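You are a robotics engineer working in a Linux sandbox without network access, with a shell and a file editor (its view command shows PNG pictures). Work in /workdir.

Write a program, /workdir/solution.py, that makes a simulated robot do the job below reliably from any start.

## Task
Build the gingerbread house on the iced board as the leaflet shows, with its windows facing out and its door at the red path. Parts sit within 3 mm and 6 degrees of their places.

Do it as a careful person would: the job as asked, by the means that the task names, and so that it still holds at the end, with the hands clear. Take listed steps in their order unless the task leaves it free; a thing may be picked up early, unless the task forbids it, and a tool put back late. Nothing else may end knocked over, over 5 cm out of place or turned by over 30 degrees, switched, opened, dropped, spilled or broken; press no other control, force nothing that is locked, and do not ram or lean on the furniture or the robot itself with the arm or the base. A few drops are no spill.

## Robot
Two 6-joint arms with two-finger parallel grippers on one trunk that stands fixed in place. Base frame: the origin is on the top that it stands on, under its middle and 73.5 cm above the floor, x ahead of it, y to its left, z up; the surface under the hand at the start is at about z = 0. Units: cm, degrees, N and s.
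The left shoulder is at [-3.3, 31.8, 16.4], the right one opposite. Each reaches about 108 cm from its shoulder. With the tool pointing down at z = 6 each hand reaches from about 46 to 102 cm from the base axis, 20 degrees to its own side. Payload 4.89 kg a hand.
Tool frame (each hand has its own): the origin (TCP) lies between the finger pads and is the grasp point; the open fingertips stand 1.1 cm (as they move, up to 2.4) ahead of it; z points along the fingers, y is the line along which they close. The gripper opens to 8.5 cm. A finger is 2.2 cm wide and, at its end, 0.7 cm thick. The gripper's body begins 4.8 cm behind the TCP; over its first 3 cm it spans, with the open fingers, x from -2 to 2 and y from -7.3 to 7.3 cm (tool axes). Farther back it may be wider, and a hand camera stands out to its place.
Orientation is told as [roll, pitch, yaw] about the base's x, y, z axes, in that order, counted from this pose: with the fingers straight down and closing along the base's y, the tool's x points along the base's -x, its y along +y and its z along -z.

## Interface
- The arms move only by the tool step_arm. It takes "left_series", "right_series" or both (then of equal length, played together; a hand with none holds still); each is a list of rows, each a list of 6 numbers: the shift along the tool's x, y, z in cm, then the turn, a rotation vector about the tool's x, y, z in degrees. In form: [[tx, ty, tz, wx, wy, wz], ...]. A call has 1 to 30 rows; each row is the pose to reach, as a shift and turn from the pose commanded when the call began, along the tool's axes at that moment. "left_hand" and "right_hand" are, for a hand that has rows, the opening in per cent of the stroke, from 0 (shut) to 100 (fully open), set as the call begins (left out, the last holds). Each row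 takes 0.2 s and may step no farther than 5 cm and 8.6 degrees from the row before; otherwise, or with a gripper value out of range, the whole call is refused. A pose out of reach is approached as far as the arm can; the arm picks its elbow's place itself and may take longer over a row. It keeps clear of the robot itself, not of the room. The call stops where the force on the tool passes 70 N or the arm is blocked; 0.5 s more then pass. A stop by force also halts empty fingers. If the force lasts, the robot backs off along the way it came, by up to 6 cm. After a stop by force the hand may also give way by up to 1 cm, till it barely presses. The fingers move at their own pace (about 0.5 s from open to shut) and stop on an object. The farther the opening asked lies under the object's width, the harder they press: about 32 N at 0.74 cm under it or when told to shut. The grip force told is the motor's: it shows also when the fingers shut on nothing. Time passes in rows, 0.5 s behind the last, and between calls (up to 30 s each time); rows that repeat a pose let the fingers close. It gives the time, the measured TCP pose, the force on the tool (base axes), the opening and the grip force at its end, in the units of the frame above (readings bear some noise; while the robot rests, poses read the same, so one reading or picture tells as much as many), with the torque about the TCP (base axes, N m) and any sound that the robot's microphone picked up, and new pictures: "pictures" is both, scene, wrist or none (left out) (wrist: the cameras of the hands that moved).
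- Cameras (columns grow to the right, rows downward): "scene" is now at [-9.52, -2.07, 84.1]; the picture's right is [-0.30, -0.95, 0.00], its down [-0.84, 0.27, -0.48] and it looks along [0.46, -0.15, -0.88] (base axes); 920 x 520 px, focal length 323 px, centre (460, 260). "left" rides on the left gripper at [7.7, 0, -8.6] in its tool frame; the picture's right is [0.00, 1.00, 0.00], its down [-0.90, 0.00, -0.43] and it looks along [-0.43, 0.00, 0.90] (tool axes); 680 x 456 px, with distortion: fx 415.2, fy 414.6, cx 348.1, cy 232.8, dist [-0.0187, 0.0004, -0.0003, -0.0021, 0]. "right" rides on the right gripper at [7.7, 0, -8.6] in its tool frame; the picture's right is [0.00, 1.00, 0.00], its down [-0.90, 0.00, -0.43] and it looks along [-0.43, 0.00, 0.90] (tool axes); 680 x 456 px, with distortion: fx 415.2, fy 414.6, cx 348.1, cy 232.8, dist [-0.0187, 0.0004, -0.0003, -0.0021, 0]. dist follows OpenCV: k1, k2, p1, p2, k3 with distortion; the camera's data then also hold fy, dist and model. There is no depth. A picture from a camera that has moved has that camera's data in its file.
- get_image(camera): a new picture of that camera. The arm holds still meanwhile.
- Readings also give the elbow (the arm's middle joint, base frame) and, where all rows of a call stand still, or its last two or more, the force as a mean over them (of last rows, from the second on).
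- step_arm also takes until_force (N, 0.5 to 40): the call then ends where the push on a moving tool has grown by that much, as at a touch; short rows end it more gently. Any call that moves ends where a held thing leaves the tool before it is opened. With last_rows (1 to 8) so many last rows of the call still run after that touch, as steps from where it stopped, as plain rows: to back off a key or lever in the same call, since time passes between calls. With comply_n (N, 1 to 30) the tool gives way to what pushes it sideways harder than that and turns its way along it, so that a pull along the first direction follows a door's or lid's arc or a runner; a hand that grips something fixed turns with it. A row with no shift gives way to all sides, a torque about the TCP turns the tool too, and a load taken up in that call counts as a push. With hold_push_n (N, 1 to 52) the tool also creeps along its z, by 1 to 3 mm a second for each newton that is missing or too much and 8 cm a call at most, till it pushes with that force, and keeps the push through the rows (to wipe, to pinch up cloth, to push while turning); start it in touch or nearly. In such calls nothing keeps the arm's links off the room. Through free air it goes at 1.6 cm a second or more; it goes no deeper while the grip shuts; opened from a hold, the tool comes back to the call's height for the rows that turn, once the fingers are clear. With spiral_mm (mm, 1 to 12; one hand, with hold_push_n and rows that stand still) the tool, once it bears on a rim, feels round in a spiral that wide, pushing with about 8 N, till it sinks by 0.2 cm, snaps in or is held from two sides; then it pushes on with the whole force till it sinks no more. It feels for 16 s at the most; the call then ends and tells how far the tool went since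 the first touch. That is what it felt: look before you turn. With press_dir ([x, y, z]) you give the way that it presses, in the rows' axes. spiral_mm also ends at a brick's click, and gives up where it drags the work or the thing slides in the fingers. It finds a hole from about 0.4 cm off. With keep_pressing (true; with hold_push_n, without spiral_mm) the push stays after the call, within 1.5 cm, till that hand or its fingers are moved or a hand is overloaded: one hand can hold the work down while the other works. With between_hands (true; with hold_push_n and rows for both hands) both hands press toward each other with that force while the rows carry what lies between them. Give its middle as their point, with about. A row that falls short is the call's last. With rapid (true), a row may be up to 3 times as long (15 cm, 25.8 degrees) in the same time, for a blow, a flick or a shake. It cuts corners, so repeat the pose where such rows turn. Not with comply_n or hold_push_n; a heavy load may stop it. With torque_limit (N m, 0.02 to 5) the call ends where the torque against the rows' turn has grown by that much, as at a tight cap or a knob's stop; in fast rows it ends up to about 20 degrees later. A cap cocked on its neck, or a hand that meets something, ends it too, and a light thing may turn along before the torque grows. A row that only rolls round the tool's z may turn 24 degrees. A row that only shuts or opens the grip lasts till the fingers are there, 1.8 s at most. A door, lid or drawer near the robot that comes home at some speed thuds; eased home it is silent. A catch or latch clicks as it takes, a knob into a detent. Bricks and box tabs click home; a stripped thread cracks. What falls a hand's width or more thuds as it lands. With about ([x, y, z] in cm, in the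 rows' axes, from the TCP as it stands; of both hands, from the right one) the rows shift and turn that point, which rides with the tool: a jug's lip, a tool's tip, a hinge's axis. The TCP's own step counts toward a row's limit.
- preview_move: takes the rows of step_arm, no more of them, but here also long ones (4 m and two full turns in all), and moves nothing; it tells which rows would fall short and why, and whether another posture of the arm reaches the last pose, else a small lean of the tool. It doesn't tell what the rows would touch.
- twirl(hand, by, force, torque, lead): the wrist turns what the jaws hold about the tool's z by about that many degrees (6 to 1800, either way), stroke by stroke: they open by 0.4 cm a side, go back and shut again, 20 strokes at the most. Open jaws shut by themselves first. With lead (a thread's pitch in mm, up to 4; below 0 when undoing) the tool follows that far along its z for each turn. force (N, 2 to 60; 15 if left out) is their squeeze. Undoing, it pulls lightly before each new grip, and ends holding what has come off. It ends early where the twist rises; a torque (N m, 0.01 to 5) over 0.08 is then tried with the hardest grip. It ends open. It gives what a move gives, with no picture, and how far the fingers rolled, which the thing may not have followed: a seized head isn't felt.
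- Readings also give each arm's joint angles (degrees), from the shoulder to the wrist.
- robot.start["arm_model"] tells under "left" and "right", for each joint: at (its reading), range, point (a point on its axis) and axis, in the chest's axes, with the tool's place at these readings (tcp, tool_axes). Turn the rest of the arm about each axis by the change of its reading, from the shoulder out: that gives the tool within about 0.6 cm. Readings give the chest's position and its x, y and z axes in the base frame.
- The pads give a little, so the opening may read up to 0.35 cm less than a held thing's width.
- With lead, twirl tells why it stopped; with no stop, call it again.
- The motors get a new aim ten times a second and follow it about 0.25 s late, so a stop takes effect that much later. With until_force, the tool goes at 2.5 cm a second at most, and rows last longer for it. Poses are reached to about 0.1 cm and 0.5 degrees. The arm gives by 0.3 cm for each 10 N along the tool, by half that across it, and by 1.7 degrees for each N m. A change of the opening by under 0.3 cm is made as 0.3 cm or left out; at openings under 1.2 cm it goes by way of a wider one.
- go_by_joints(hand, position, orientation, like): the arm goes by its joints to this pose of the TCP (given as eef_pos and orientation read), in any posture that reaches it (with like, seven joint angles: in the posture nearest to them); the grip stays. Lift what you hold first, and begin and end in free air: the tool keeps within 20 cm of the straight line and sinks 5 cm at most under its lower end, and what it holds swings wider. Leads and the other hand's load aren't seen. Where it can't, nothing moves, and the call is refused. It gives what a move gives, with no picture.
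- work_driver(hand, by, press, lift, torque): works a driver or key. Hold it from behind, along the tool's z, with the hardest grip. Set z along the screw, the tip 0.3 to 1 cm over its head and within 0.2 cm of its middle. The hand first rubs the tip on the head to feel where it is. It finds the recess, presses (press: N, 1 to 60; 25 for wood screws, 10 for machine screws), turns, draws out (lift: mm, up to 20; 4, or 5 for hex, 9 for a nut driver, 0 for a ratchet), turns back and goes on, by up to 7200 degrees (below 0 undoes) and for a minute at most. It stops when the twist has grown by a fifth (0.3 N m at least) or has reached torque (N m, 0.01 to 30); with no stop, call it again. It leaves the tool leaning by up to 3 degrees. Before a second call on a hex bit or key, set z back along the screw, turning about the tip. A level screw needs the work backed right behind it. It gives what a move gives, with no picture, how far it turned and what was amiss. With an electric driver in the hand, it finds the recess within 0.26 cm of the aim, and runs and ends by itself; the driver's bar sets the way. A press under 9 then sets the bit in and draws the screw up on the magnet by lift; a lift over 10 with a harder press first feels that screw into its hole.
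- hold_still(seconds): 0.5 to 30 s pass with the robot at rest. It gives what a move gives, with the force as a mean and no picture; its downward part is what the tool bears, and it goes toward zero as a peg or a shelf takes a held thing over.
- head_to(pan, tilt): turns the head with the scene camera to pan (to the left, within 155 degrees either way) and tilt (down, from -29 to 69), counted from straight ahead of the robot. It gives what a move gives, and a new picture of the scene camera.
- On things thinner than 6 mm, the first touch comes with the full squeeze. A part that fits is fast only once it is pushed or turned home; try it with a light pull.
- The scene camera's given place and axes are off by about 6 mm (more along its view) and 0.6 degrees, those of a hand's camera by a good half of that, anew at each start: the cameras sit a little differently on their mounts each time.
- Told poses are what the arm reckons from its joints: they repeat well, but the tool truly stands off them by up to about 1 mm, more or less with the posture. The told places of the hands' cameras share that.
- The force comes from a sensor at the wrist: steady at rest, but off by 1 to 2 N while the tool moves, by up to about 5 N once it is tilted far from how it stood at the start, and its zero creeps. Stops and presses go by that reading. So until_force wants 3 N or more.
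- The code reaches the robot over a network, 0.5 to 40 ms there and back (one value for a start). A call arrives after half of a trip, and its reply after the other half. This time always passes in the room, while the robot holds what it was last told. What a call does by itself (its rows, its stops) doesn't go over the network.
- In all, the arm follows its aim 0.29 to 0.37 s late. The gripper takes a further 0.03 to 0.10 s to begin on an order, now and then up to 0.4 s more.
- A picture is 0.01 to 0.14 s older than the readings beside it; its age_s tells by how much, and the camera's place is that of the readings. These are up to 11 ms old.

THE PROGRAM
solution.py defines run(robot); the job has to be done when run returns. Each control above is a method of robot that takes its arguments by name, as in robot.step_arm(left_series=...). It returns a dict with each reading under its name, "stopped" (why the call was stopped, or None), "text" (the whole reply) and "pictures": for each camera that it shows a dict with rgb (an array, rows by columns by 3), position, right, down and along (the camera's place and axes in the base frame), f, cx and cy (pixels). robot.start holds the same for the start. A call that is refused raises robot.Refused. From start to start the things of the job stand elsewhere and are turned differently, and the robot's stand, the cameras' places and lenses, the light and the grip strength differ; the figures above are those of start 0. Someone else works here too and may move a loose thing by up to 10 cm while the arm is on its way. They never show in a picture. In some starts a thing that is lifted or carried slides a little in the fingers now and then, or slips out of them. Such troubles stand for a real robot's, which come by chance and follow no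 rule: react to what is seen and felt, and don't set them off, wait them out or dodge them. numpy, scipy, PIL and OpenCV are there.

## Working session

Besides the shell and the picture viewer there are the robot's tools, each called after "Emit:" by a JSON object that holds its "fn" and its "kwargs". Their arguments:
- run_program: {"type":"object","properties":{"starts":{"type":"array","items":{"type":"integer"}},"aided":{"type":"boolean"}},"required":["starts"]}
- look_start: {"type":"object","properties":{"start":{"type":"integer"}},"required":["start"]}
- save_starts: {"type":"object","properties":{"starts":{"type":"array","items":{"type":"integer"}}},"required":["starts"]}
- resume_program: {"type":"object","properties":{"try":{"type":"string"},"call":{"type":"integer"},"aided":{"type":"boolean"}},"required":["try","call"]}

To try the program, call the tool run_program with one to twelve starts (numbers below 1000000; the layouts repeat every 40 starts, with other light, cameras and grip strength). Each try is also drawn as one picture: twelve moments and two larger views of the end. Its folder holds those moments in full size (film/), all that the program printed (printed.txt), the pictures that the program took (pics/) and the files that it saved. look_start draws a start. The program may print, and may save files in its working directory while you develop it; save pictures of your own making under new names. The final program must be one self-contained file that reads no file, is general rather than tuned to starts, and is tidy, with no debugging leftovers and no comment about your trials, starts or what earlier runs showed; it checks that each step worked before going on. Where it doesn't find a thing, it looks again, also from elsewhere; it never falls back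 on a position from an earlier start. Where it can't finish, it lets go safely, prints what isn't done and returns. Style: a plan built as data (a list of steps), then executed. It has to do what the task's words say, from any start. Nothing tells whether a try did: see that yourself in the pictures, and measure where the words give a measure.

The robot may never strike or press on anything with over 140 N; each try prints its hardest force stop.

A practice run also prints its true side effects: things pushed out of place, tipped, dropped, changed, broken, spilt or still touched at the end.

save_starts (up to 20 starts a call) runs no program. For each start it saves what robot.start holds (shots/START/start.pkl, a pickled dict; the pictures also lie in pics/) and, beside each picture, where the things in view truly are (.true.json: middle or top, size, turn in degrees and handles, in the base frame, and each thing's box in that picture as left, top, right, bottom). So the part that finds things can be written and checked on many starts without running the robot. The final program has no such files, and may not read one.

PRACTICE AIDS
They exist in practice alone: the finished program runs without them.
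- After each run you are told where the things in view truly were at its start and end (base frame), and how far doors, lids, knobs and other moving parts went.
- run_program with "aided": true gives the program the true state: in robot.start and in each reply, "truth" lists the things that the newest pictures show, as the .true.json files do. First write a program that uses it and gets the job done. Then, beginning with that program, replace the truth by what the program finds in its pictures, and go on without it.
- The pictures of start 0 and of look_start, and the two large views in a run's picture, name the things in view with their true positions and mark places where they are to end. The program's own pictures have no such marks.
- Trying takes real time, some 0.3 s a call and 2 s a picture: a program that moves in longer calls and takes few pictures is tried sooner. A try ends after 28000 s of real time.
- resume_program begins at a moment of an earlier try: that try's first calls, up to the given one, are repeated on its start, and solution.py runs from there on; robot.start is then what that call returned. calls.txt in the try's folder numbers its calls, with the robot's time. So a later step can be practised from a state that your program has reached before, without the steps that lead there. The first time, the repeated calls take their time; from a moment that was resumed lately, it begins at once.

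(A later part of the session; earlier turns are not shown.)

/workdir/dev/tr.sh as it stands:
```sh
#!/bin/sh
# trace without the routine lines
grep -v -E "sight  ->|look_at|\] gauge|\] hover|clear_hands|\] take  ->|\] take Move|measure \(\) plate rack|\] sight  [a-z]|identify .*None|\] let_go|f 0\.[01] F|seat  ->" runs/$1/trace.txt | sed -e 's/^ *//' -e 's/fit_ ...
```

Emit:
{"fn": "run_program", "kwargs": {"starts": [0,1,3,4,5,6,8,10,13,17,20,23], "aided": true}}

```text
start 0: the program ran to its end; ended at 201 s after 62 calls; force stops 0; side effects: none; picture: runs/014_start0/film.png
truly, at the start (base frame, cm): iced stone board middle [38.1, -15.3, 1.1], turned -90.0 degrees; gingerbread wall middle [28.5, 6.5, 3.4], turned -90.0 degrees; gingerbread wall middle [34.5, 6.5, 3.4], turned -90.0 degrees; door gable middle [40.5, 6.5, 5.9], turned -90.0 degrees; window gable middle [46.5, 6.5, 6.6], turned -90.0 degrees; gingerbread roof middle [15.0, -28.2, 1.1], turned -170.0 degrees; gingerbread roof middle [32.1, -41.7, 1.1], turned 93.0 degrees; pink ridge wafer middle [16.3, -5.9, 0.8], turned -91.0 degrees; red chimney middle [21.3, -13.6, 1.5], turned -3.0 degrees; biscuit tree middle [48.5, -40.5, 3.7], turned -90.0 degrees; biscuit tree middle [48.5, -33.7, 3.7], turned -90.0 degrees; orange lollipop middle [59.3, -41.4, 1.2], turned -156.0 degrees; gingerbread leaflet middle [61.5, -13.7, 13.3], turned -90.0 degrees; black round brush middle [43.0, 26.0, 6.9], turned -90.0 degrees; pink round brush middle [43.0, 31.0, 6.9], turned -90.0 degrees
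truly, at the end (base frame, cm): iced stone board middle [38.1, -15.3, 1.1], turned -90.0 degrees; gingerbread wall middle [38.1, -11.7, 4.4], turned 180.0 degrees; gingerbread wall middle [38.2, -18.8, 4.4], turned -1.0 degrees; door gable middle [40.5, 6.5, 5.9], turned -90.0 degrees; window gable middle [46.5, 6.5, 6.6], turned -90.0 degrees; gingerbread roof middle [15.0, -28.2, 1.1], turned -170.0 degrees; gingerbread roof middle [32.1, -41.7, 1.1], turned 93.0 degrees; pink ridge wafer middle [16.3, -5.9, 0.8], turned -91.0 degrees; red chimney middle [21.3, -13.6, 1.5], turned -3.0 degrees; biscuit tree middle [48.5, -40.5, 3.7], turned -90.0 degrees; biscuit tree middle [48.5, -33.7, 3.7], turned -90.0 degrees; orange lollipop middle [59.3, -41.4, 1.2], turned -156.0 degrees; pink round brush middle [43.0, 31.0, 6.9], turned -90.0 degrees; black round brush middle [43.0, 26.0, 6.9], turned -90.0 degrees; red paint pot middle [33.0, 31.5, 1.2], turned -90.0 degrees
right wall: the wall slipped out of the fingers
right wall: found no way to reach the wall
right wall: found no way to reach the wall
right wall: found no way to reach the wall
right wall: found no way to reach the wall
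right wall: found no way to reach the wall
right wall: found no way to reach the wall
right wall: found no way to reach the wall
Stopped: gave up on the right wall. Not done: right wall, window gable, door gable, left roof, right roof, ridge wafer, chimney, left tree, right tree, lollipop.
calls 62 clock 200.8 cpu 28

start 1: the program ran to its end; ended at 930 s after 378 calls; force stops 0; side effects: none; picture: runs/014_start1/film.png
truly, at the start (base frame, cm): iced stone board middle [35.0, -11.0, 1.1], turned -90.0 degrees; gingerbread wall middle [23.5, 11.5, 3.4], turned -90.0 degrees; gingerbread wall middle [29.5, 11.5, 3.4], turned -90.0 degrees; door gable middle [35.5, 11.5, 5.9], turned -90.0 degrees; window gable middle [41.5, 11.5, 6.6], turned -90.0 degrees; gingerbread roof middle [5.4, -24.0, 1.1], turned 36.0 degrees; gingerbread roof middle [31.0, -32.6, 1.1], turned -137.0 degrees; pink ridge wafer middle [17.1, -6.0, 0.8], turned 148.0 degrees; red chimney middle [20.5, -22.3, 1.5], turned 16.0 degrees; biscuit tree middle [43.5, -35.5, 3.7], turned -90.0 degrees; biscuit tree middle [43.5, -28.7, 3.7], turned -90.0 degrees; gingerbread leaflet middle [57.8, -9.7, 13.3], turned -89.0 degrees; black round brush middle [38.0, 31.0, 6.9], turned -90.0 degrees; pink round brush middle [38.0, 36.0, 6.9], turned -90.0 degrees
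truly, at the end (base frame, cm): iced stone board middle [35.0, -11.0, 1.1], turned -90.0 degrees; gingerbread wall middle [35.0, -7.4, 4.4], turned 180.0 degrees; gingerbread wall middle [35.0, -14.6, 4.4], turned 0.0 degrees; door gable middle [31.0, -11.0, 6.9], turned -90.0 degrees; window gable middle [39.1, -11.0, 7.6], turned 90.0 degrees; gingerbread roof middle [35.0, -15.1, 8.9], turned -90.0 degrees; gingerbread roof middle [35.0, -6.8, 8.9], turned 90.0 degrees; pink ridge wafer middle [35.0, -11.0, 11.7], turned 90.0 degrees; red chimney middle [39.0, -10.9, 13.9], turned -90.0 degrees; biscuit tree middle [38.1, -19.9, 4.7], turned -90.0 degrees; biscuit tree middle [30.5, -2.0, 4.7], turned -90.0 degrees; orange lollipop middle [29.0, -19.2, 4.1], turned -144.0 degrees; black round brush middle [38.0, 31.0, 6.9], turned -90.0 degrees; pink round brush middle [38.0, 36.0, 6.9], turned -90.0 degrees
left tree: the tree does not go in
calls 378 clock 929.8 cpu 81

start 3: the program ran to its end; ended at 226 s after 65 calls; force stops 0; side effects: none; picture: runs/014_start3/film.png
truly, at the start (base frame, cm): iced stone board middle [35.0, -9.7, 1.1], turned -91.0 degrees; gingerbread wall middle [23.5, 11.5, 3.4], turned -90.0 degrees; gingerbread wall middle [29.5, 11.5, 3.4], turned -90.0 degrees; door gable middle [35.5, 11.5, 5.9], turned -90.0 degrees; window gable middle [41.5, 11.5, 6.6], turned -90.0 degrees; gingerbread roof middle [3.9, -29.3, 1.1], turned -106.0 degrees; gingerbread roof middle [30.4, -34.1, 1.1], turned 169.0 degrees; pink ridge wafer middle [16.6, -15.3, 0.8], turned -88.0 degrees; red chimney middle [13.6, -8.9, 1.5], turned 167.0 degrees; biscuit tree middle [43.5, -35.5, 3.7], turned -90.0 degrees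; biscuit tree middle [43.5, -28.7, 3.7], turned -90.0 degrees; orange lollipop middle [56.3, -39.7, 1.2], turned 155.0 degrees; gingerbread leaflet middle [57.4, -11.5, 13.3], turned -91.0 degrees; black round brush middle [38.0, 31.0, 6.9], turned -90.0 degrees
truly, at the end (base frame, cm): iced stone board middle [35.0, -9.7, 1.1], turned -91.0 degrees; gingerbread wall middle [35.0, -6.1, 4.4], turned 179.0 degrees; gingerbread wall middle [31.8, 11.6, 1.9], turned -88.0 degrees; door gable middle [35.8, 11.5, 5.9], turned -90.0 degrees; window gable middle [41.5, 11.5, 6.6], turned -90.0 degrees; gingerbread roof middle [3.9, -29.3, 1.1], turned -106.0 degrees; gingerbread roof middle [30.4, -34.1, 1.1], turned 169.0 degrees; pink ridge wafer middle [16.6, -15.3, 0.8], turned -88.0 degrees; red chimney middle [13.6, -8.9, 1.5], turned 167.0 degrees; biscuit tree middle [43.5, -35.5, 3.7], turned -90.0 degrees; biscuit tree middle [43.5, -28.7, 3.7], turned -90.0 degrees; orange lollipop middle [56.3, -39.7, 1.2], turned 155.0 degrees; black round brush middle [38.0, 31.0, 6.9], turned -90.0 degrees; pink round brush middle [38.0, 36.0, 6.9], turned -90.0 degrees
right wall: the right arm was stopped on its way
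right wall: found no way to reach the wall
right wall: found no way to reach the wall
right wall: found no way to reach the wall
right wall: found no way to reach the wall
right wall: found no way to reach the wall
right wall: found no way to reach the wall
right wall: found no way to reach the wall
Stopped: gave up on the right wall. Not done: right wall, window gable, door gable, left roof, right roof, ridge wafer, chimney, left tree, right tree, lollipop.
calls 65 clock 225.9 cpu 36

start 4: the program ran to its end; ended at 812 s after 323 calls; force stops 0; side effects: none; picture: runs/014_start4/film.png
truly, at the start (base frame, cm): iced stone board middle [34.4, -11.5, 1.1], turned -91.0 degrees; gingerbread wall middle [23.5, 11.5, 3.4], turned -90.0 degrees; gingerbread wall middle [29.5, 11.5, 3.4], turned -90.0 degrees; door gable middle [35.5, 11.5, 5.9], turned -90.0 degrees; window gable middle [41.5, 11.5, 6.6], turned -90.0 degrees; gingerbread roof middle [9.9, -25.9, 1.1], turned -24.0 degrees; gingerbread roof middle [53.5, -37.8, 1.1], turned -62.0 degrees; pink ridge wafer middle [11.3, 11.9, 0.8], turned 52.0 degrees; red chimney middle [15.3, -4.6, 1.5], turned -114.0 degrees; biscuit tree middle [43.5, -35.5, 3.7], turned -90.0 degrees; biscuit tree middle [43.5, -28.7, 3.7], turned -90.0 degrees; orange lollipop middle [27.0, -33.8, 1.2], turned -42.0 degrees; gingerbread leaflet middle [56.5, -8.6, 13.3], turned -91.0 degrees; black round brush middle [38.0, 31.0, 6.9], turned -90.0 degrees
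truly, at the end (base frame, cm): iced stone board middle [34.4, -11.5, 1.1], turned -91.0 degrees; gingerbread wall middle [34.5, -7.9, 4.4], turned 178.0 degrees; gingerbread wall middle [34.3, -15.1, 4.4], turned -2.0 degrees; door gable middle [30.4, -11.5, 6.9], turned -91.0 degrees; window gable middle [38.4, -11.6, 7.6], turned 89.0 degrees; gingerbread roof middle [34.6, -7.4, 8.9], turned 89.0 degrees; gingerbread roof middle [34.3, -15.7, 8.9], turned -91.0 degrees; pink ridge wafer middle [34.4, -11.5, 11.7], turned 89.0 degrees; red chimney middle [38.4, -11.6, 13.9], turned 89.0 degrees; biscuit tree middle [30.1, -2.4, 4.7], turned -91.0 degrees; biscuit tree middle [26.4, -3.3, 2.4], turned -68.0 degrees; orange lollipop middle [27.0, -33.8, 1.2], turned -42.0 degrees; black round brush middle [38.0, 31.0, 6.9], turned -90.0 degrees; pink round brush middle [38.0, 36.0, 6.9], turned -90.0 degrees
right roof: the roof does not go in
left tree: the tree is not on the board
right tree: found no way to reach the tree
right tree: found no way to reach the tree
right tree: found no way to reach the tree
right tree: found no way to reach the tree
right tree: found no way to reach the tree
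right tree: found no way to reach the tree
right tree: found no way to reach the tree
right tree: found no way to reach the tree
Stopped: gave up on the right tree. Not done: right tree, lollipop.
calls 323 clock 811.9 cpu 67

start 5: the program ran to its end; ended at 713 s after 220 calls; force stops 0; side effects: none; picture: runs/014_start5/film.png
truly, at the start (base frame, cm): iced stone board middle [35.4, -10.3, 1.1], turned -96.0 degrees; gingerbread wall middle [23.5, 11.5, 3.4], turned -90.0 degrees; gingerbread wall middle [29.5, 11.5, 3.4], turned -90.0 degrees; door gable middle [35.5, 11.5, 5.9], turned -90.0 degrees; window gable middle [41.5, 11.5, 6.6], turned -90.0 degrees; gingerbread roof middle [27.6, -35.1, 1.1], turned 80.0 degrees; gingerbread roof middle [11.4, -28.2, 1.1], turned -177.0 degrees; pink ridge wafer middle [10.9, -16.1, 0.8], turned -121.0 degrees; red chimney middle [38.5, -31.9, 1.5], turned 31.0 degrees; biscuit tree middle [43.5, -35.5, 3.7], turned -90.0 degrees; biscuit tree middle [43.5, -28.7, 3.7], turned -90.0 degrees; orange lollipop middle [55.0, -37.1, 1.2], turned -118.0 degrees; gingerbread leaflet middle [58.0, -11.9, 13.3], turned -91.0 degrees; black round brush middle [38.0, 31.0, 6.9], turned -90.0 degrees; pink round brush middle [38.0, 36.0, 6.9], turned -90.0 degrees
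truly, at the end (base frame, cm): iced stone board middle [35.4, -10.3, 1.1], turned -96.0 degrees; gingerbread wall middle [35.7, -6.6, 4.4], turned 174.0 degrees; gingerbread wall middle [35.0, -13.8, 4.4], turned -6.0 degrees; door gable middle [31.4, -9.8, 6.9], turned -96.0 degrees; window gable middle [39.4, -10.6, 7.6], turned 84.0 degrees; gingerbread roof middle [35.9, -6.1, 8.9], turned 84.0 degrees; gingerbread roof middle [35.0, -14.3, 8.9], turned -96.0 degrees; pink ridge wafer middle [35.4, -10.2, 11.7], turned -95.0 degrees; red chimney middle [39.5, -10.7, 13.9], turned -96.0 degrees; biscuit tree middle [37.4, -19.6, 4.7], turned -96.0 degrees; biscuit tree middle [31.8, -0.8, 4.7], turned -96.0 degrees; orange lollipop middle [55.0, -37.1, 1.2], turned -118.0 degrees; black round brush middle [38.0, 31.0, 6.9], turned -90.0 degrees; pink round brush middle [38.0, 36.0, 6.9], turned -90.0 degrees
left wall: the left arm was stopped on its way
left tree: the left arm was stopped on its way
lollipop: found no way to reach the lollipop
lollipop: found no way to reach the lollipop
lollipop: found no way to reach the lollipop
lollipop: found no way to reach the lollipop
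lollipop: found no way to reach the lollipop
lollipop: found no way to reach the lollipop
lollipop: found no way to reach the lollipop
lollipop: found no way to reach the lollipop
Stopped: gave up on the lollipop. Not done: lollipop.
calls 220 clock 712.6 cpu 136

start 6: the program ran to its end; ended at 625 s after 210 calls; force stops 0; side effects: house chimney is still touched; picture: runs/014_start6/film.png
truly, at the start (base frame, cm): iced stone board middle [40.7, -17.0, 1.1], turned -91.0 degrees; gingerbread wall middle [28.5, 6.5, 3.4], turned -90.0 degrees; gingerbread wall middle [34.5, 6.5, 3.4], turned -90.0 degrees; door gable middle [40.5, 6.5, 5.9], turned -90.0 degrees; window gable middle [46.5, 6.5, 6.6], turned -90.0 degrees; gingerbread roof middle [22.3, -28.8, 1.1], turned -138.0 degrees; gingerbread roof middle [38.9, -38.1, 1.1], turned 179.0 degrees; pink ridge wafer middle [13.8, -8.6, 0.8], turned -68.0 degrees; biscuit tree middle [48.5, -40.5, 3.7], turned -90.0 degrees; biscuit tree middle [48.5, -33.7, 3.7], turned -90.0 degrees; gingerbread leaflet middle [62.9, -16.0, 13.3], turned -90.0 degrees; black round brush middle [43.0, 26.0, 6.9], turned -90.0 degrees; pink round brush middle [43.0, 31.0, 6.9], turned -90.0 degrees
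truly, at the end (base frame, cm): iced stone board middle [40.7, -17.0, 1.1], turned -91.0 degrees; gingerbread wall middle [40.8, -13.4, 4.4], turned 178.0 degrees; gingerbread wall middle [40.6, -20.6, 4.4], turned -1.0 degrees; door gable middle [36.7, -16.9, 6.9], turned -91.0 degrees; window gable middle [44.7, -17.1, 7.6], turned 89.0 degrees; gingerbread roof middle [40.6, -21.1, 8.9], turned -92.0 degrees; gingerbread roof middle [40.5, -12.5, 9.2], turned 91.0 degrees; pink ridge wafer middle [40.7, -17.0, 11.7], turned -91.0 degrees; red chimney middle [44.6, -17.1, 16.7], turned 179.0 degrees; biscuit tree middle [48.5, -40.5, 3.7], turned -90.0 degrees; biscuit tree middle [48.5, -33.7, 3.7], turned -90.0 degrees; orange lollipop middle [30.4, -41.4, 1.2], turned 30.0 degrees; gingerbread leaflet middle [62.9, -16.0, 13.3], turned -90.0 degrees; black round brush middle [43.0, 26.0, 6.9], turned -90.0 degrees
left roof: the hand touched something on its way to the roof
left roof: the hand touched something on its way to the roof
left roof: the left arm was stopped on its way
right roof: the hand touched something on its way to the roof
right roof: the roof slipped out of the fingers
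chimney: the right arm was stopped on its way
chimney: found no free way for the left arm
chimney: found no free way for the left arm
chimney: found no free way for the left arm
chimney: found no free way for the left arm
chimney: found no free way for the left arm
chimney: found no free way for the left arm
chimney: found no free way for the left arm
Stopped: gave up on the chimney. Not done: chimney, left tree, right tree, lollipop.
While withdrawing: found no free way for the left arm.
While withdrawing: found no free way for the left arm.
calls 210 clock 625.1 cpu 87

start 8: the program ran to its end; ended at 1108 s after 288 calls; force stops 0; side effects: none; picture: runs/014_start8/film.png
truly, at the start (base frame, cm): iced stone board middle [38.8, -37.0, 1.1], turned -92.0 degrees; gingerbread wall middle [28.5, -13.5, 3.4], turned -90.0 degrees; gingerbread wall middle [34.5, -13.5, 3.4], turned -90.0 degrees; door gable middle [40.5, -13.5, 5.9], turned -90.0 degrees; window gable middle [46.5, -13.5, 6.6], turned -90.0 degrees; gingerbread roof middle [11.2, -56.0, 1.1], turned 146.0 degrees; gingerbread roof middle [36.4, -58.7, 1.1], turned 175.0 degrees; pink ridge wafer middle [22.9, -33.8, 0.8], turned 159.0 degrees; red chimney middle [36.4, -69.1, 1.5], turned -18.0 degrees; biscuit tree middle [48.5, -60.5, 3.7], turned -90.0 degrees; biscuit tree middle [48.5, -53.7, 3.7], turned -90.0 degrees; gingerbread leaflet middle [60.6, -28.3, 13.3], turned -88.0 degrees; black round brush middle [43.0, 6.0, 6.9], turned -90.0 degrees; pink round brush middle [43.0, 11.0, 6.9], turned -90.0 degrees; red paint pot middle [33.0, 11.5, 1.2], turned -90.0 degrees; paint set leaflet middle [62.9, 30.0, 13.3], turned -90.0 degrees
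truly, at the end (base frame, cm): iced stone board middle [38.8, -37.0, 1.1], turned -92.0 degrees; gingerbread wall middle [39.0, -33.4, 4.4], turned 178.0 degrees; gingerbread wall middle [38.8, -40.6, 4.4], turned -3.0 degrees; door gable middle [34.9, -36.7, 6.9], turned -92.0 degrees; window gable middle [43.0, -37.2, 7.6], turned 88.0 degrees; gingerbread roof middle [39.0, -41.5, 9.2], turned -90.0 degrees; gingerbread roof middle [39.1, -32.8, 8.9], turned 87.0 degrees; pink ridge wafer middle [22.9, -33.8, 0.8], turned 159.0 degrees; red chimney middle [36.4, -69.1, 1.5], turned -18.0 degrees; biscuit tree middle [48.5, -60.5, 3.7], turned -90.0 degrees; biscuit tree middle [48.5, -53.7, 3.7], turned -90.0 degrees; orange lollipop middle [18.4, -44.4, 1.2], turned -18.0 degrees; paint set leaflet middle [62.9, 30.0, 13.3], turned -90.0 degrees; pink round brush middle [43.0, 11.0, 6.9], turned -90.0 degrees; paint stand middle [38.2, 30.0, 1.5], turned -90.0 degrees; black round brush middle [43.0, 6.0, 6.9], turned -90.0 degrees
left wall: found no free way for the right arm
right roof: the roof slipped out of the fingers
right roof: did not find all of the kit
right roof: did not find all of the kit
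right roof: did not find all of the kit
right roof: did not find all of the kit
right roof: did not find all of the kit
right roof: did not find all of the kit
right roof: did not find all of the kit
Stopped: gave up on the right roof. Not done: right roof, ridge wafer, chimney, left tree, right tree, lollipop.
calls 288 clock 1107.7 cpu 177

start 10: the program ran to its end; ended at 992 s after 375 calls; force stops 0; side effects: none; picture: runs/014_start10/film.png
truly, at the start (base frame, cm): iced stone board middle [36.3, -11.6, 1.1], turned -89.0 degrees; gingerbread wall middle [23.5, 11.5, 3.4], turned -90.0 degrees; gingerbread wall middle [29.5, 11.5, 3.4], turned -90.0 degrees; door gable middle [35.5, 11.5, 5.9], turned -90.0 degrees; window gable middle [41.5, 11.5, 6.6], turned -90.0 degrees; gingerbread roof middle [7.0, -19.0, 1.1], turned -87.0 degrees; gingerbread roof middle [16.5, -29.2, 1.1], turned 102.0 degrees; pink ridge wafer middle [18.9, -14.2, 0.8], turned -28.0 degrees; red chimney middle [12.9, 1.0, 1.5], turned -116.0 degrees; biscuit tree middle [43.5, -35.5, 3.7], turned -90.0 degrees; biscuit tree middle [43.5, -28.7, 3.7], turned -90.0 degrees; gingerbread leaflet middle [57.8, -11.2, 13.3], turned -91.0 degrees; black round brush middle [38.0, 31.0, 6.9], turned -90.0 degrees; pink round brush middle [38.0, 36.0, 6.9], turned -90.0 degrees
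truly, at the end (base frame, cm): iced stone board middle [36.3, -11.6, 1.1], turned -89.0 degrees; gingerbread wall middle [36.2, -7.9, 4.4], turned -179.0 degrees; gingerbread wall middle [36.4, -15.1, 4.4], turned 1.0 degrees; door gable middle [32.3, -11.6, 6.9], turned -88.0 degrees; window gable middle [40.3, -11.4, 7.6], turned 91.0 degrees; gingerbread roof middle [36.3, -7.4, 8.9], turned 91.0 degrees; gingerbread roof middle [36.4, -15.6, 8.9], turned -89.0 degrees; pink ridge wafer middle [36.3, -11.5, 11.7], turned -89.0 degrees; red chimney middle [40.3, -11.4, 13.9], turned 91.0 degrees; biscuit tree middle [39.5, -20.4, 4.7], turned -89.0 degrees; biscuit tree middle [31.5, -2.6, 4.7], turned -89.0 degrees; orange lollipop middle [30.6, -19.9, 4.1], turned -149.0 degrees; black round brush middle [38.0, 31.0, 6.9], turned -90.0 degrees; pink round brush middle [38.0, 36.0, 6.9], turned -90.0 degrees
right roof: the hand touched something on its way to the roof
right roof: the hand touched something on its way to the roof
right roof: the roof does not go in
calls 375 clock 991.6 cpu 106

start 13: the program ran to its end; ended at 1008 s after 249 calls; force stops 0; side effects: none; picture: runs/014_start13/film.png
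truly, at the start (base frame, cm): iced stone board middle [34.9, -10.5, 1.1], turned -94.0 degrees; gingerbread wall middle [23.5, 11.5, 3.4], turned -90.0 degrees; gingerbread wall middle [29.5, 11.5, 3.4], turned -90.0 degrees; door gable middle [35.5, 11.5, 5.9], turned -90.0 degrees; window gable middle [41.5, 11.5, 6.6], turned -90.0 degrees; gingerbread roof middle [11.4, -28.8, 1.1], turned 62.0 degrees; gingerbread roof middle [24.2, -32.9, 1.1], turned -170.0 degrees; pink ridge wafer middle [18.6, -12.4, 0.8], turned 6.0 degrees; red chimney middle [16.2, 7.8, 1.5], turned -71.0 degrees; biscuit tree middle [43.5, -35.5, 3.7], turned -90.0 degrees; biscuit tree middle [43.5, -28.7, 3.7], turned -90.0 degrees; orange lollipop middle [34.7, -34.4, 1.2], turned 156.0 degrees; gingerbread leaflet middle [57.3, -23.7, 13.3], turned -90.0 degrees; black round brush middle [38.0, 31.0, 6.9], turned -90.0 degrees
truly, at the end (base frame, cm): iced stone board middle [34.9, -10.5, 1.1], turned -94.0 degrees; gingerbread wall middle [35.2, -6.9, 4.4], turned 176.0 degrees; gingerbread wall middle [34.7, -14.1, 4.4], turned -4.0 degrees; door gable middle [31.0, -10.3, 6.9], turned -94.0 degrees; window gable middle [39.0, -10.8, 7.6], turned 86.0 degrees; gingerbread roof middle [14.2, -13.5, 2.0], turned -34.0 degrees; gingerbread roof middle [35.3, -6.4, 8.9], turned 86.0 degrees; pink ridge wafer middle [19.2, -12.0, 0.8], turned -1.0 degrees; red chimney middle [16.2, 7.8, 1.5], turned -71.0 degrees; biscuit tree middle [43.5, -35.5, 3.7], turned -90.0 degrees; biscuit tree middle [43.5, -28.7, 3.7], turned -90.0 degrees; orange lollipop middle [34.7, -34.4, 1.2], turned 156.0 degrees; black round brush middle [38.0, 31.0, 6.9], turned -90.0 degrees; pink round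 brush middle [38.0, 36.0, 6.9], turned -90.0 degrees
right roof: the right arm was stopped on its way
right roof: did not find all of the kit
right roof: did not find all of the kit
right roof: did not find all of the kit
right roof: did not find all of the kit
right roof: did not find all of the kit
right roof: did not find all of the kit
right roof: did not find all of the kit
Stopped: gave up on the right roof. Not done: right roof, ridge wafer, chimney, left tree, right tree, lollipop.
calls 249 clock 1008.1 cpu 195

start 17: the program ran to its end; ended at 1035 s after 445 calls; force stops 0; side effects: house roof0 on the floor; house lolly on the floor; picture: runs/014_start17/film.png
truly, at the start (base frame, cm): iced stone board middle [30.5, -10.7, 1.1], turned -89.0 degrees; gingerbread wall middle [23.5, 11.5, 3.4], turned -90.0 degrees; gingerbread wall middle [29.5, 11.5, 3.4], turned -90.0 degrees; door gable middle [35.5, 11.5, 5.9], turned -90.0 degrees; window gable middle [41.5, 11.5, 6.6], turned -90.0 degrees; gingerbread roof middle [12.1, -17.1, 1.1], turned 37.0 degrees; gingerbread roof middle [30.3, -34.6, 1.1], turned -91.0 degrees; red chimney middle [30.7, -40.8, 1.5], turned -174.0 degrees; biscuit tree middle [43.5, -35.5, 3.7], turned -90.0 degrees; biscuit tree middle [43.5, -28.7, 3.7], turned -90.0 degrees; orange lollipop middle [38.2, -43.8, 1.2], turned -172.0 degrees; gingerbread leaflet middle [57.6, -0.5, 13.3], turned -89.0 degrees
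truly, at the end (base frame, cm): iced stone board middle [30.5, -10.7, 1.1], turned -89.0 degrees; gingerbread wall middle [30.5, -8.3, 4.1], turned -179.0 degrees; gingerbread wall middle [32.7, -26.7, 4.4], turned 30.0 degrees; door gable middle [31.4, -32.6, 5.1], turned 112.0 degrees; window gable middle [38.1, -29.0, 4.8], turned -73.0 degrees; gingerbread roof middle [33.6, -24.8, 1.2], turned 90.0 degrees; pink ridge wafer middle [36.2, -33.0, 1.2], turned 107.0 degrees; red chimney middle [40.3, -34.1, 1.3], turned -73.0 degrees; biscuit tree middle [26.6, 4.1, 2.7], turned -39.0 degrees; biscuit tree middle [29.1, -2.7, 2.4], turned -112.0 degrees; black round brush middle [38.0, 31.0, 6.9], turned -90.0 degrees; pink round brush middle [38.0, 36.0, 6.9], turned -90.0 degrees
left roof: the roof does not go in
right roof: the roof does not go in
right roof: the roof does not go in
left tree: the tree is not on the board
left tree: the tree is not on the board
left tree: found no way to reach the tree
left tree: found no way to reach the tree
left tree: found no way to reach the tree
left tree: found no way to reach the tree
left tree: found no way to reach the tree
left tree: found no way to reach the tree
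Stopped: gave up on the left tree. Not done: left tree, right tree, lollipop.
calls 445 clock 1035.2 cpu 89

start 20: the program ran to its end; ended at 459 s after 140 calls; force stops 0; side effects: none; picture: runs/014_start20/film.png
truly, at the start (base frame, cm): iced stone board middle [40.3, -9.7, 1.1], turned -89.0 degrees; gingerbread wall middle [28.5, 11.5, 3.4], turned -90.0 degrees; gingerbread wall middle [34.5, 11.5, 3.4], turned -90.0 degrees; door gable middle [40.5, 11.5, 5.9], turned -90.0 degrees; window gable middle [46.5, 11.5, 6.6], turned -90.0 degrees; gingerbread roof middle [25.5, -34.5, 1.1], turned 109.0 degrees; gingerbread roof middle [38.8, -33.3, 1.1], turned -6.0 degrees; pink ridge wafer middle [18.4, -5.4, 0.8], turned 63.0 degrees; red chimney middle [20.9, 4.3, 1.5], turned 144.0 degrees; biscuit tree middle [48.5, -35.5, 3.7], turned -90.0 degrees; biscuit tree middle [48.5, -28.7, 3.7], turned -90.0 degrees; orange lollipop middle [24.0, -24.4, 1.2], turned -24.0 degrees; gingerbread leaflet middle [61.6, -8.8, 13.3], turned -91.0 degrees; black round brush middle [43.0, 31.0, 6.9], turned -90.0 degrees; pink round brush middle [43.0, 36.0, 6.9], turned -90.0 degrees
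truly, at the end (base frame, cm): iced stone board middle [40.3, -9.7, 1.1], turned -89.0 degrees; gingerbread wall middle [40.2, -6.1, 4.4], turned -179.0 degrees; gingerbread wall middle [40.4, -13.4, 4.4], turned 1.0 degrees; door gable middle [36.3, -9.8, 6.9], turned -89.0 degrees; window gable middle [44.3, -9.7, 7.6], turned 91.0 degrees; gingerbread roof middle [40.4, -13.9, 8.9], turned -89.0 degrees; gingerbread roof middle [40.2, -5.6, 8.9], turned 91.0 degrees; pink ridge wafer middle [18.4, -5.4, 0.8], turned 63.0 degrees; biscuit tree middle [48.5, -28.7, 3.7], turned -90.0 degrees; orange lollipop middle [24.0, -24.4, 1.2], turned -24.0 degrees; gingerbread leaflet middle [61.6, -8.8, 13.3], turned -91.0 degrees
ridge wafer: found no free way for the left arm
ridge wafer: found no free way for the left arm
ridge wafer: found no free way for the left arm
ridge wafer: found no free way for the left arm
ridge wafer: found no free way for the left arm
ridge wafer: found no free way for the left arm
ridge wafer: found no free way for the left arm
ridge wafer: found no free way for the left arm
Stopped: gave up on the ridge wafer. Not done: ridge wafer, chimney, left tree, right tree, lollipop.
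While withdrawing: found no free way for the left arm.
calls 140 clock 458.6 cpu 98

start 23: the program ran to its end; ended at 277 s after 90 calls; force stops 0; side effects: none; picture: runs/014_start23/film.png
truly, at the start (base frame, cm): iced stone board middle [34.6, -10.0, 1.1], turned -84.0 degrees; gingerbread wall middle [23.5, 11.5, 3.4], turned -90.0 degrees; gingerbread wall middle [29.5, 11.5, 3.4], turned -90.0 degrees; door gable middle [35.5, 11.5, 5.9], turned -90.0 degrees; window gable middle [41.5, 11.5, 6.6], turned -90.0 degrees; gingerbread roof middle [23.6, -33.9, 1.1], turned -174.0 degrees; gingerbread roof middle [35.0, -31.6, 1.1], turned -177.0 degrees; pink ridge wafer middle [17.4, -15.5, 0.8], turned 6.0 degrees; red chimney middle [13.1, 2.5, 1.5], turned -100.0 degrees; biscuit tree middle [43.5, -35.5, 3.7], turned -90.0 degrees; biscuit tree middle [43.5, -28.7, 3.7], turned -90.0 degrees; orange lollipop middle [51.8, -38.1, 1.2], turned 2.0 degrees; gingerbread leaflet middle [56.9, -11.5, 13.3], turned -90.0 degrees; black round brush middle [38.0, 31.0, 6.9], turned -90.0 degrees; pink round brush middle [38.0, 36.0, 6.9], turned -90.0 degrees
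truly, at the end (base frame, cm): iced stone board middle [34.6, -10.0, 1.1], turned -84.0 degrees; gingerbread wall middle [34.5, -7.9, 4.0], turned -174.0 degrees; gingerbread wall middle [35.3, -16.2, 2.3], turned 6.0 degrees; door gable middle [35.5, 11.5, 5.9], turned -90.0 degrees; window gable middle [41.5, 11.5, 6.6], turned -90.0 degrees; gingerbread roof middle [23.6, -33.9, 1.1], turned -174.0 degrees; gingerbread roof middle [35.0, -31.6, 1.1], turned -177.0 degrees; pink ridge wafer middle [17.4, -15.5, 0.8], turned 6.0 degrees; red chimney middle [13.1, 2.5, 1.5], turned -100.0 degrees; biscuit tree middle [43.5, -35.5, 3.7], turned -90.0 degrees; biscuit tree middle [43.5, -28.7, 3.7], turned -90.0 degrees; orange lollipop middle [51.8, -38.1, 1.2], turned 2.0 degrees; black round brush middle [38.0, 31.0, 6.9], turned -90.0 degrees; pink round brush middle [38.0, 36.0, 6.9], turned -90.0 degrees
right wall: the wall's seat is out of sight
right wall: the wall is not on the board
right wall: found no way to reach the wall
right wall: found no way to reach the wall
right wall: found no way to reach the wall
right wall: found no way to reach the wall
right wall: found no way to reach the wall
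right wall: found no way to reach the wall
Stopped: gave up on the right wall. Not done: right wall, window gable, door gable, left roof, right roof, ridge wafer, chimney, left tree, right tree, lollipop.
calls 90 clock 277.5 cpu 35
```

```bash
cd /workdir; dev/tr.sh 014_start0 | sed -n '/do right wall/,$p' | head -50
```

```text
[42 142s] do right wall
[42 142s] choose right wall -> (Move(2.75 right wall <34.49,6.62,0.46 h-90.0 t0.6> grasp<2.35,-0.00,6.20 h-0.0 t15.0> to<38.10,-18.88,1.42 h-0.2 t0.1>
[44 150s] Fit([ 0.02 -0.05 -0.03 -0.19 -0.14 0.17] share 0.82 n572) 
[44 150s] Fit([ 0. 0.01 0. -0.02 -0. 0. ] share 0.78 n106) 
[44 150s] wall -> <34.50,6.58,0.43 h-89.9 t0.4> 
[45 152s] Fit([-0.01 -0.04 -0.02 -0.22 -0. -0.05] share 0.84 n453) 
[45 152s] Fit([ 0. 0.01 0. 0.03 -0.01 0. ] share 0.78 n125) 
[45 152s] wall -> <34.50,6.56,0.41 h-89.9 t0.3> 
[46 155s] Fit([-0. 0.01 0.02 0.01 0. -0.01] share 0.82 n429) 
[46 155s] Fit([ 0. -0.01 -0. 0.02 -0.01 0.01] share 0.75 n139) 
[46 155s] wall -> <34.50,6.55,0.43 h-89.9 t0.4> 
[49 159s] . right w 0.48 f 28.7 F [0.7, 0.1, 0.4] z 6.61 
[50 161s] TRUE [0.05 0.03 0.03] yaw -90.0 tilt 0 vs <34.44,6.55,3.64 h-89.9 t0.2>
[50 161s] fit_held -> ([-0.13 0.05 0.01 -0. 3.89 -0.01] 0.90) 
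[50 161s] seat right wall board <3.60,0.00,1.40 h90.0 t0.0> 0.70
[51 168s] TRUE [-0.05 0.01 -0.11] yaw -33.0 tilt 20 vs <41.60,-21.40,17.96 h-32.3 t24.0>
[52 170s] TRUE [-0.06 0.06 -0.12] yaw 0.0 tilt 4 vs <38.13,-18.83,6.67 h-0.2 t0.3>
[52 170s] fit_held -> ([ 0.02 0.05 0.08 -0. -1.12 -0.01] 0.87) 
[52 170s] Fit([ 0.06 0.03 -0.05 0.34 0.32 -0.26] share 0.73 n435) 
[52 170s] board -> <38.17,-15.25,-0.03 h-90.4 t0.4> 
[53 173s] TRUE [ 0.9 -0.06 2.33] yaw 0.0 tilt 1 vs <38.11,-18.86,3.69 h-0.1 t0.5>
[53 173s] fit_held -> ([ 0.02 0.02 -0.01 0.01 2.38 -0. ] 0.87) 
[53 173s] Fit([-0.04 -0.04 0.02 0.03 0.11 -0.03] share 0.67 n497) 
[53 173s] board -> <38.13,-15.29,-0.01 h-90.4 t0.5> 
[53 173s] lookout -> <33.99,-11.40,16.73 h120.0 t30.0> 
[54 177s] Fit([-0.06 0.03 0.02 -0.34 0.03 0.18] share 0.74 n446) 
[54 177s] board -> <38.07,-15.26,0.00 h-90.3 t0.3> 
[55 179s] TRUE [ 0.77 -0.06 2.28] yaw 0.0 tilt 1 vs <38.34,-18.86,3.61 h-0.1 t2.0>
[55 179s] fit_held -> ([ 0.58 0.02 1.56 0.01 -1.57 0. ] 0.54) 
[56 180s] TRUE [ 0.43 -0.12 1.41] yaw -1.0 tilt 0 vs <38.18,-18.90,2.87 h-0.5 t0.5>
[57 183s] TRUE [ 0.29 -0.11 0.75] yaw -1.0 tilt 0 vs <38.18,-18.89,2.21 h-0.5 t0.5>
[57 183s] lower right wall <38.11,-18.90,1.36 h-0.4 t0.5> [ 0.01 -0.01 1. ] .. -> 0.84 
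[58 184s] TRUE [ 0.58 -0.1 1.17] yaw -1.0 tilt 0 vs <38.04,-18.89,2.70 h-0.5 t0.7>
[58 184s] SETBACK in gauge the wall slipped out of the fingers
[58 184s] SETBACK in choose found no way to reach the wall
[58 184s] SETBACK in choose found no way to reach the wall
[58 184s] SETBACK in choose found no way to reach the wall
[58 184s] SETBACK in choose found no way to reach the wall
[58 184s] SETBACK in choose found no way to reach the wall
[58 184s] SETBACK in choose found no way to reach the wall
[58 184s] SETBACK in choose found no way to reach the wall
[58 184s] SETBACK in do gave up on the right wall
[58 184s] withdraw 
```

```bash
cd /workdir && dev/tr.sh 014_start3 190 | sed -n '/do right wall/,$p' | head -30; echo; dev/tr.sh 014_start23 190 | sed -n '/do right wall/,$p' | head -90
```

```text
[53 191s] do right wall
[53 191s] choose right wall -> (Move(2.91 right wall <29.55,11.40,0.41 h-90.1 t0.3> grasp<2.35,-0.00,6.20 h-0.0 t15.0> to<34.96,-13.38,1.34 h-0.6 t0.1>) True) 
[56 202s] Fit([-0.07 0.14 -0.05 0.08 -0.03 0.22] share 0.87 n493) 
[56 202s] Fit([ 0. 0.01 0. 0.01 -0.01 0. ] share 0.71 n105) 
[56 202s] wall -> <29.49,11.54,0.36 h-89.9 t0.2> 
[57 204s] Fit([ 0.01 -0.02 0.03 0.04 -0.12 -0.03] share 0.82 n454) 
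[57 204s] Fit([ 0. 0.02 0. 0.03 0.01 -0.03] share 0.76 n127) 
[57 204s] wall -> <29.50,11.54,0.39 h-89.9 t0.3> 
[58 206s] Fit([-0.04 0.02 -0.01 -0.04 -0.03 -0.01] share 0.84 n406) 
[58 206s] Fit([ 0. -0. -0. -0.03 -0. 0.01] share 0.76 n135) 
[58 206s] wall -> <29.46,11.56,0.38 h-89.9 t0.4> 
[61 210s] . right w 0.48 f 33.1 F [-0.1, 0.1, 0.8] z 6.56 
[62 212s] TRUE [ 0.04 0.02 -0.05] yaw -90.0 tilt 0 vs <29.44,11.53,3.56 h-89.7 t0.5>
[62 212s] fit_held -> ([-0.08 0.05 0.01 -0. 2.82 -0.02] 0.80) 
[62 212s] seat right wall board <3.60,0.00,1.40 h90.0 t0.0> 0.70
[63 214s] SOUND heard: thud
[63 214s] TRUE [ 0.85 -1.15 14.48] yaw -88.0 tilt 90 vs <30.86,8.82,13.21 h-81.0 t5.2>
[63 214s] SETBACK in hover the right arm was stopped on its way
[63 214s] SETBACK in choose found no way to reach the wall
[63 214s] SETBACK in choose found no way to reach the wall
[63 214s] SETBACK in choose found no way to reach the wall
[63 214s] SETBACK in choose found no way to reach the wall
[63 214s] SETBACK in choose found no way to reach the wall
[63 214s] SETBACK in choose found no way to reach the wall
[63 214s] SETBACK in choose found no way to reach the wall
[63 214s] SETBACK in do gave up on the right wall
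[63 214s] withdraw 

[41 147s] do right wall
[41 147s] choose right wall -> (Move(2.79 right wall <29.64,11.51,0.36 h-90.1 t0.5> grasp<2.35,-0.00,6.20 h-0.0 t15.0> to<35.01,-13.66,1.39 h5.6 t0.0>) True) 
[43 155s] Fit([-0.04 -0.09 -0.02 -0.24 0.29 -0.23] share 0.78 n542) 
[43 155s] Fit([ 0.03 0.01 0. 0. -0.01 0.43] share 0.79 n127) 
[43 155s] wall -> <29.63,11.44,0.36 h-89.9 t0.1> 
[44 157s] Fit([ 0.01 0.03 0.05 -0.15 -0.07 0.02] share 0.70 n627) 
[44 157s] Fit([ 0.02 0.01 0. 0.04 -0.01 0.27] share 0.65 n153) 
[44 157s] wall -> <29.66,11.48,0.41 h-89.6 t0.1> 
[45 160s] Fit([-0.01 -0. 0.02 -0.05 -0.01 -0.03] share 0.81 n453) 
[45 160s] Fit([ 0. 0. 0. -0.02 0.01 0.01] share 0.68 n165) 
[45 160s] wall -> <29.66,11.48,0.43 h-89.7 t0.2> 
[48 164s] . right w 0.4 f 35.3 F [0.0, 1.2, 0.5] z 6.63 
[49 166s] TRUE [-0.07 0.15 0.04] yaw -90.0 tilt 0 vs <29.65,11.52,3.62 h-89.7 t0.1>
[49 166s] fit_held -> ([-0.09 -0. 1.25 -0.01 2.37 -0.01] 0.74) 
[49 166s] seat right wall board <3.60,-0.00,1.40 h90.0 t0.0> 0.70
[50 172s] TRUE [ 0.02 -0.03 -1.26] yaw 5.0 tilt 2 vs <34.91,-13.66,6.60 h5.4 t0.1>
[50 172s] fit_held -> ([-0.16 -0.01 -0.05 0.01 -0.25 0.01] 0.91) 
[50 172s] Fit([ 0.07 -0.02 -0.02 0.01 0.13 -0.1 ] share 0.57 n422) 
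[50 172s] board -> <34.73,-10.10,-0.03 h-84.5 t0.1> 
[51 174s] TRUE [-0.01 -0.03 -1.25] yaw 5.0 tilt 2 vs <35.14,-13.66,3.60 h5.4 t0.1>
[51 174s] fit_held -> ([-0.22 0.04 -0.08 -0. 0.69 0.01] 0.80) 
[51 174s] Fit([-0.12 -0.04 -0.04 0.11 -0.25 0.41] share 0.40 n417) 
[51 174s] board -> None 
[51 174s] identify whole -> (<39.21,-9.66,-0.02 h95.5 t0.1> 0.08) cpu1.9
[51 174s] SETBACK in hover the wall's seat is out of sight
[51 174s] seat right wall plate rack <-0.02,-2.95,0.41 h0.7 t0.0> 1.20
[52 181s] TRUE [-0.01 0.05 -1.23] yaw -89.0 tilt 2 vs <29.56,11.43,6.01 h-89.5 t0.4>
[52 181s] fit_held -> ([-0.14 -0.02 -0.07 -0.01 -0.4 0.02] 0.90) 
[52 181s] Fit([-0.01 -0.03 -0.04 0.02 0.09 -0.08] share 0.82 n487) 
[53 183s] TRUE [-0.04 0.12 -1.29] yaw -89.0 tilt 2 vs <29.64,11.45,3.06 h-89.5 t0.3>
[53 183s] fit_held -> ([-0.12 -0. -0.12 -0.01 -0.64 0. ] 0.64) 
[53 183s] Fit([-0. -0. -0.01 -0.09 -0.06 -0.04] share 0.83 n431) 
[53 183s] lookout -> <37.17,15.60,15.75 h30.0 t30.0> 
[55 190s] Fit([-0.07 -0.05 0.02 -0.07 -0.02 0.12] share 0.51 n138) 
[55 190s] board -> <34.66,-10.15,-0.01 h-84.4 t0.1> 
[56 191s] TRUE [-0.04 0.12 -1.28] yaw -89.0 tilt 2 vs <29.64,11.45,3.07 h-89.5 t0.3>
[56 191s] fit_held -> ([ 0.1 -0.01 -1.23 -0.01 -2.15 0. ] 0.82) 
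[57 193s] TRUE [ 0.01 0.08 -0.01] yaw -90.0 tilt 0 vs <29.56,11.51,3.10 h-89.8 t0.3>
[58 200s] . right w 0.4 f 34.8 F [-0.7, 0.9, 1.2] z 6.63 
[58 200s] TRUE [0.05 0.07 0. ] yaw -90.0 tilt 0 vs <29.68,11.43,0.42 h-89.9 t0.4>
[58 200s] lower right wall <29.64,11.45,0.39 h-89.8 t0.2> [-0. 0. 1.] .. -> 0.03 
[61 205s] Fit([-0.03 0.06 0.05 -0.05 0.02 0.08] share 0.48 n138) 
[61 205s] board -> <34.70,-10.04,0.02 h-84.5 t0.2> 
[61 205s] choose right wall -> (Move(2.68 right wall <29.64,11.45,0.39 h-89.8 t0.2> grasp<2.35,-0.00,6.20 h-0.0 t15.0> to<35.07,-13.68,1.37 h5.5 t0.1>) True) 
[64 213s] Fit([ 0.01 0.02 -0.02 0.03 0.1 0.04] share 0.81 n537) 
[64 213s] Fit([ 0.01 -0.01 -0. -0.02 0. -0.13] share 0.60 n131) 
[64 213s] wall -> <29.66,11.46,0.37 h-89.9 t0.1> 
[65 215s] Fit([-0.01 0. 0.05 -0.03 -0.13 0.05] share 0.75 n500) 
[65 215s] Fit([ 0.01 -0.01 -0. -0.02 0.01 -0.03] share 0.59 n155) 
[65 215s] wall -> <29.66,11.46,0.41 h-89.8 t0.2> 
[66 218s] Fit([-0. -0.02 0.01 0.06 -0.02 0.04] share 0.77 n453) 
[66 218s] Fit([-0. 0. 0. -0. 0.02 0.01] share 0.52 n167) 
[66 218s] wall -> <29.66,11.44,0.42 h-89.8 t0.2> 
[69 221s] . right w 0.4 f 34.6 F [-0.3, 0.7, 1.1] z 6.66 
[70 224s] TRUE [ 0.03 0.12 -0.06] yaw -90.0 tilt 0 vs <29.62,11.44,3.55 h-89.8 t0.1>
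[70 224s] fit_held -> ([-0.21 -0. 1.22 -0.01 2.86 0. ] 0.77) 
[70 224s] seat right wall board <3.60,0.00,1.40 h90.0 t0.0> 0.70
[71 230s] TRUE [ 0.15 -0.03 -1.34] yaw 6.0 tilt 3 vs <35.16,-13.67,6.57 h5.6 t0.1>
[71 230s] fit_held -> ([-0.02 0.01 -0. 0.01 -0.86 0.01] 0.94) 
[71 230s] Fit([ 0.01 -0. -0. -0.02 0.01 0.01] share 0.58 n428) 
[71 230s] board -> <34.73,-10.11,-0.03 h-84.5 t0.1> 
[72 231s] TRUE [ 0.15 -0.1 -1.29] yaw 6.0 tilt 3 vs <35.08,-13.64,3.52 h5.6 t0.1>
[72 231s] fit_held -> ([-0.09 0.04 -0.03 -0. 0.6 0.01] 0.55) 
[72 231s] Fit([-0.01 0.01 -0.01 -0.03 0.09 -0.06] share 0.49 n438) 
[72 231s] board -> <34.73,-10.10,-0.04 h-84.6 t0.2> 
[72 231s] lookout -> <35.31,1.54,20.77 h90.0 t30.0> 
[73 236s] Fit([-0.05 0.13 0.04 0.03 -0.05 0.4 ] share 0.56 n342) 
[73 236s] board -> <34.67,-9.97,-0.00 h-84.2 t0.2> 
[74 237s] TRUE [ 0.16 -0.11 -1.29] yaw 6.0 tilt 3 vs <35.07,-13.65,3.52 h5.6 t0.1>
[74 237s] fit_held -> ([ 0.31 0.02 -1.34 -0.01 -2.62 0. ] 0.77) 
[75 239s] TRUE [-0.05 -0.06 0.15] yaw 5.0 tilt 1 vs <35.08,-13.65,3.63 h5.1 t0.3>
[76 244s] . right w 0.4 f 34.9 F [0.6, -1.0, 0.2] z 7.68 touch
[76 244s] TRUE [-0.07 -0.09 0.09] yaw 6.0 tilt 1 vs <35.09,-13.68,1.57 h5.6 t0.2>
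[76 244s] lower right wall <35.07,-13.68,1.36 h5.4 t0.2> [0. 0. 1.] .. -> 0.21 
[77 246s] TRUE [-0.01 -0.11 0.09] yaw 6.0 tilt 1 vs <35.13,-13.71,1.98 h5.6 t0.3>
[78 247s] Fit([-0.06 0.13 0.04 0.02 -0.06 0.41] share 0.62 n322) 
[78 247s] board -> <34.66,-9.97,-0.00 h-84.2 t0.2> 
[79 248s] TRUE [-0.03 -0.02 0.1 ] yaw 6.0 tilt 1 vs <35.14,-13.72,1.99 h5.6 t0.3>
[79 248s] fit_held -> ([ 0.04 0.01 0.11 -0. -0.08 0.01] 0.74) 
[80 249s] TRUE [-0.05 -0.05 -0.03] yaw 5.0 tilt 1 vs <35.02,-13.65,2.06 h5.1 t0.4>
[81 252s] . right w 0.4 f 35.2 F [-0.8, -0.8, 1.4] z 7.66 
[81 252s] TRUE [-0.08 -0.09 0.04] yaw 5.0 tilt 0 vs <35.09,-13.68,1.42 h5.4 t0.1>
[81 252s] lower right wall <35.07,-13.68,1.36 h5.4 t0.2> [0. 0. 1.] .. -> 0.06 
[84 257s] Fit([-0.06 0.13 0.04 0.02 -0.09 0.4 ] share 0.49 n432) 
[84 257s] board -> <34.66,-9.97,-0.00 h-84.2 t0.1> 
[84 257s] sits wall ( )
[84 257s] Fit([-0.1 0.19 0.07 1.04 -0.88 0.22] share 0.26 n209) 
[84 257s] measure ( ) wall -> None 
[86 262s] Fit([-0.05 -0.01 0.02 -0.01 -0.07 0.08] share 0.44 n533) 
[86 262s] board -> <34.67,-10.11,-0.03 h-84.5 t0.2> 
```

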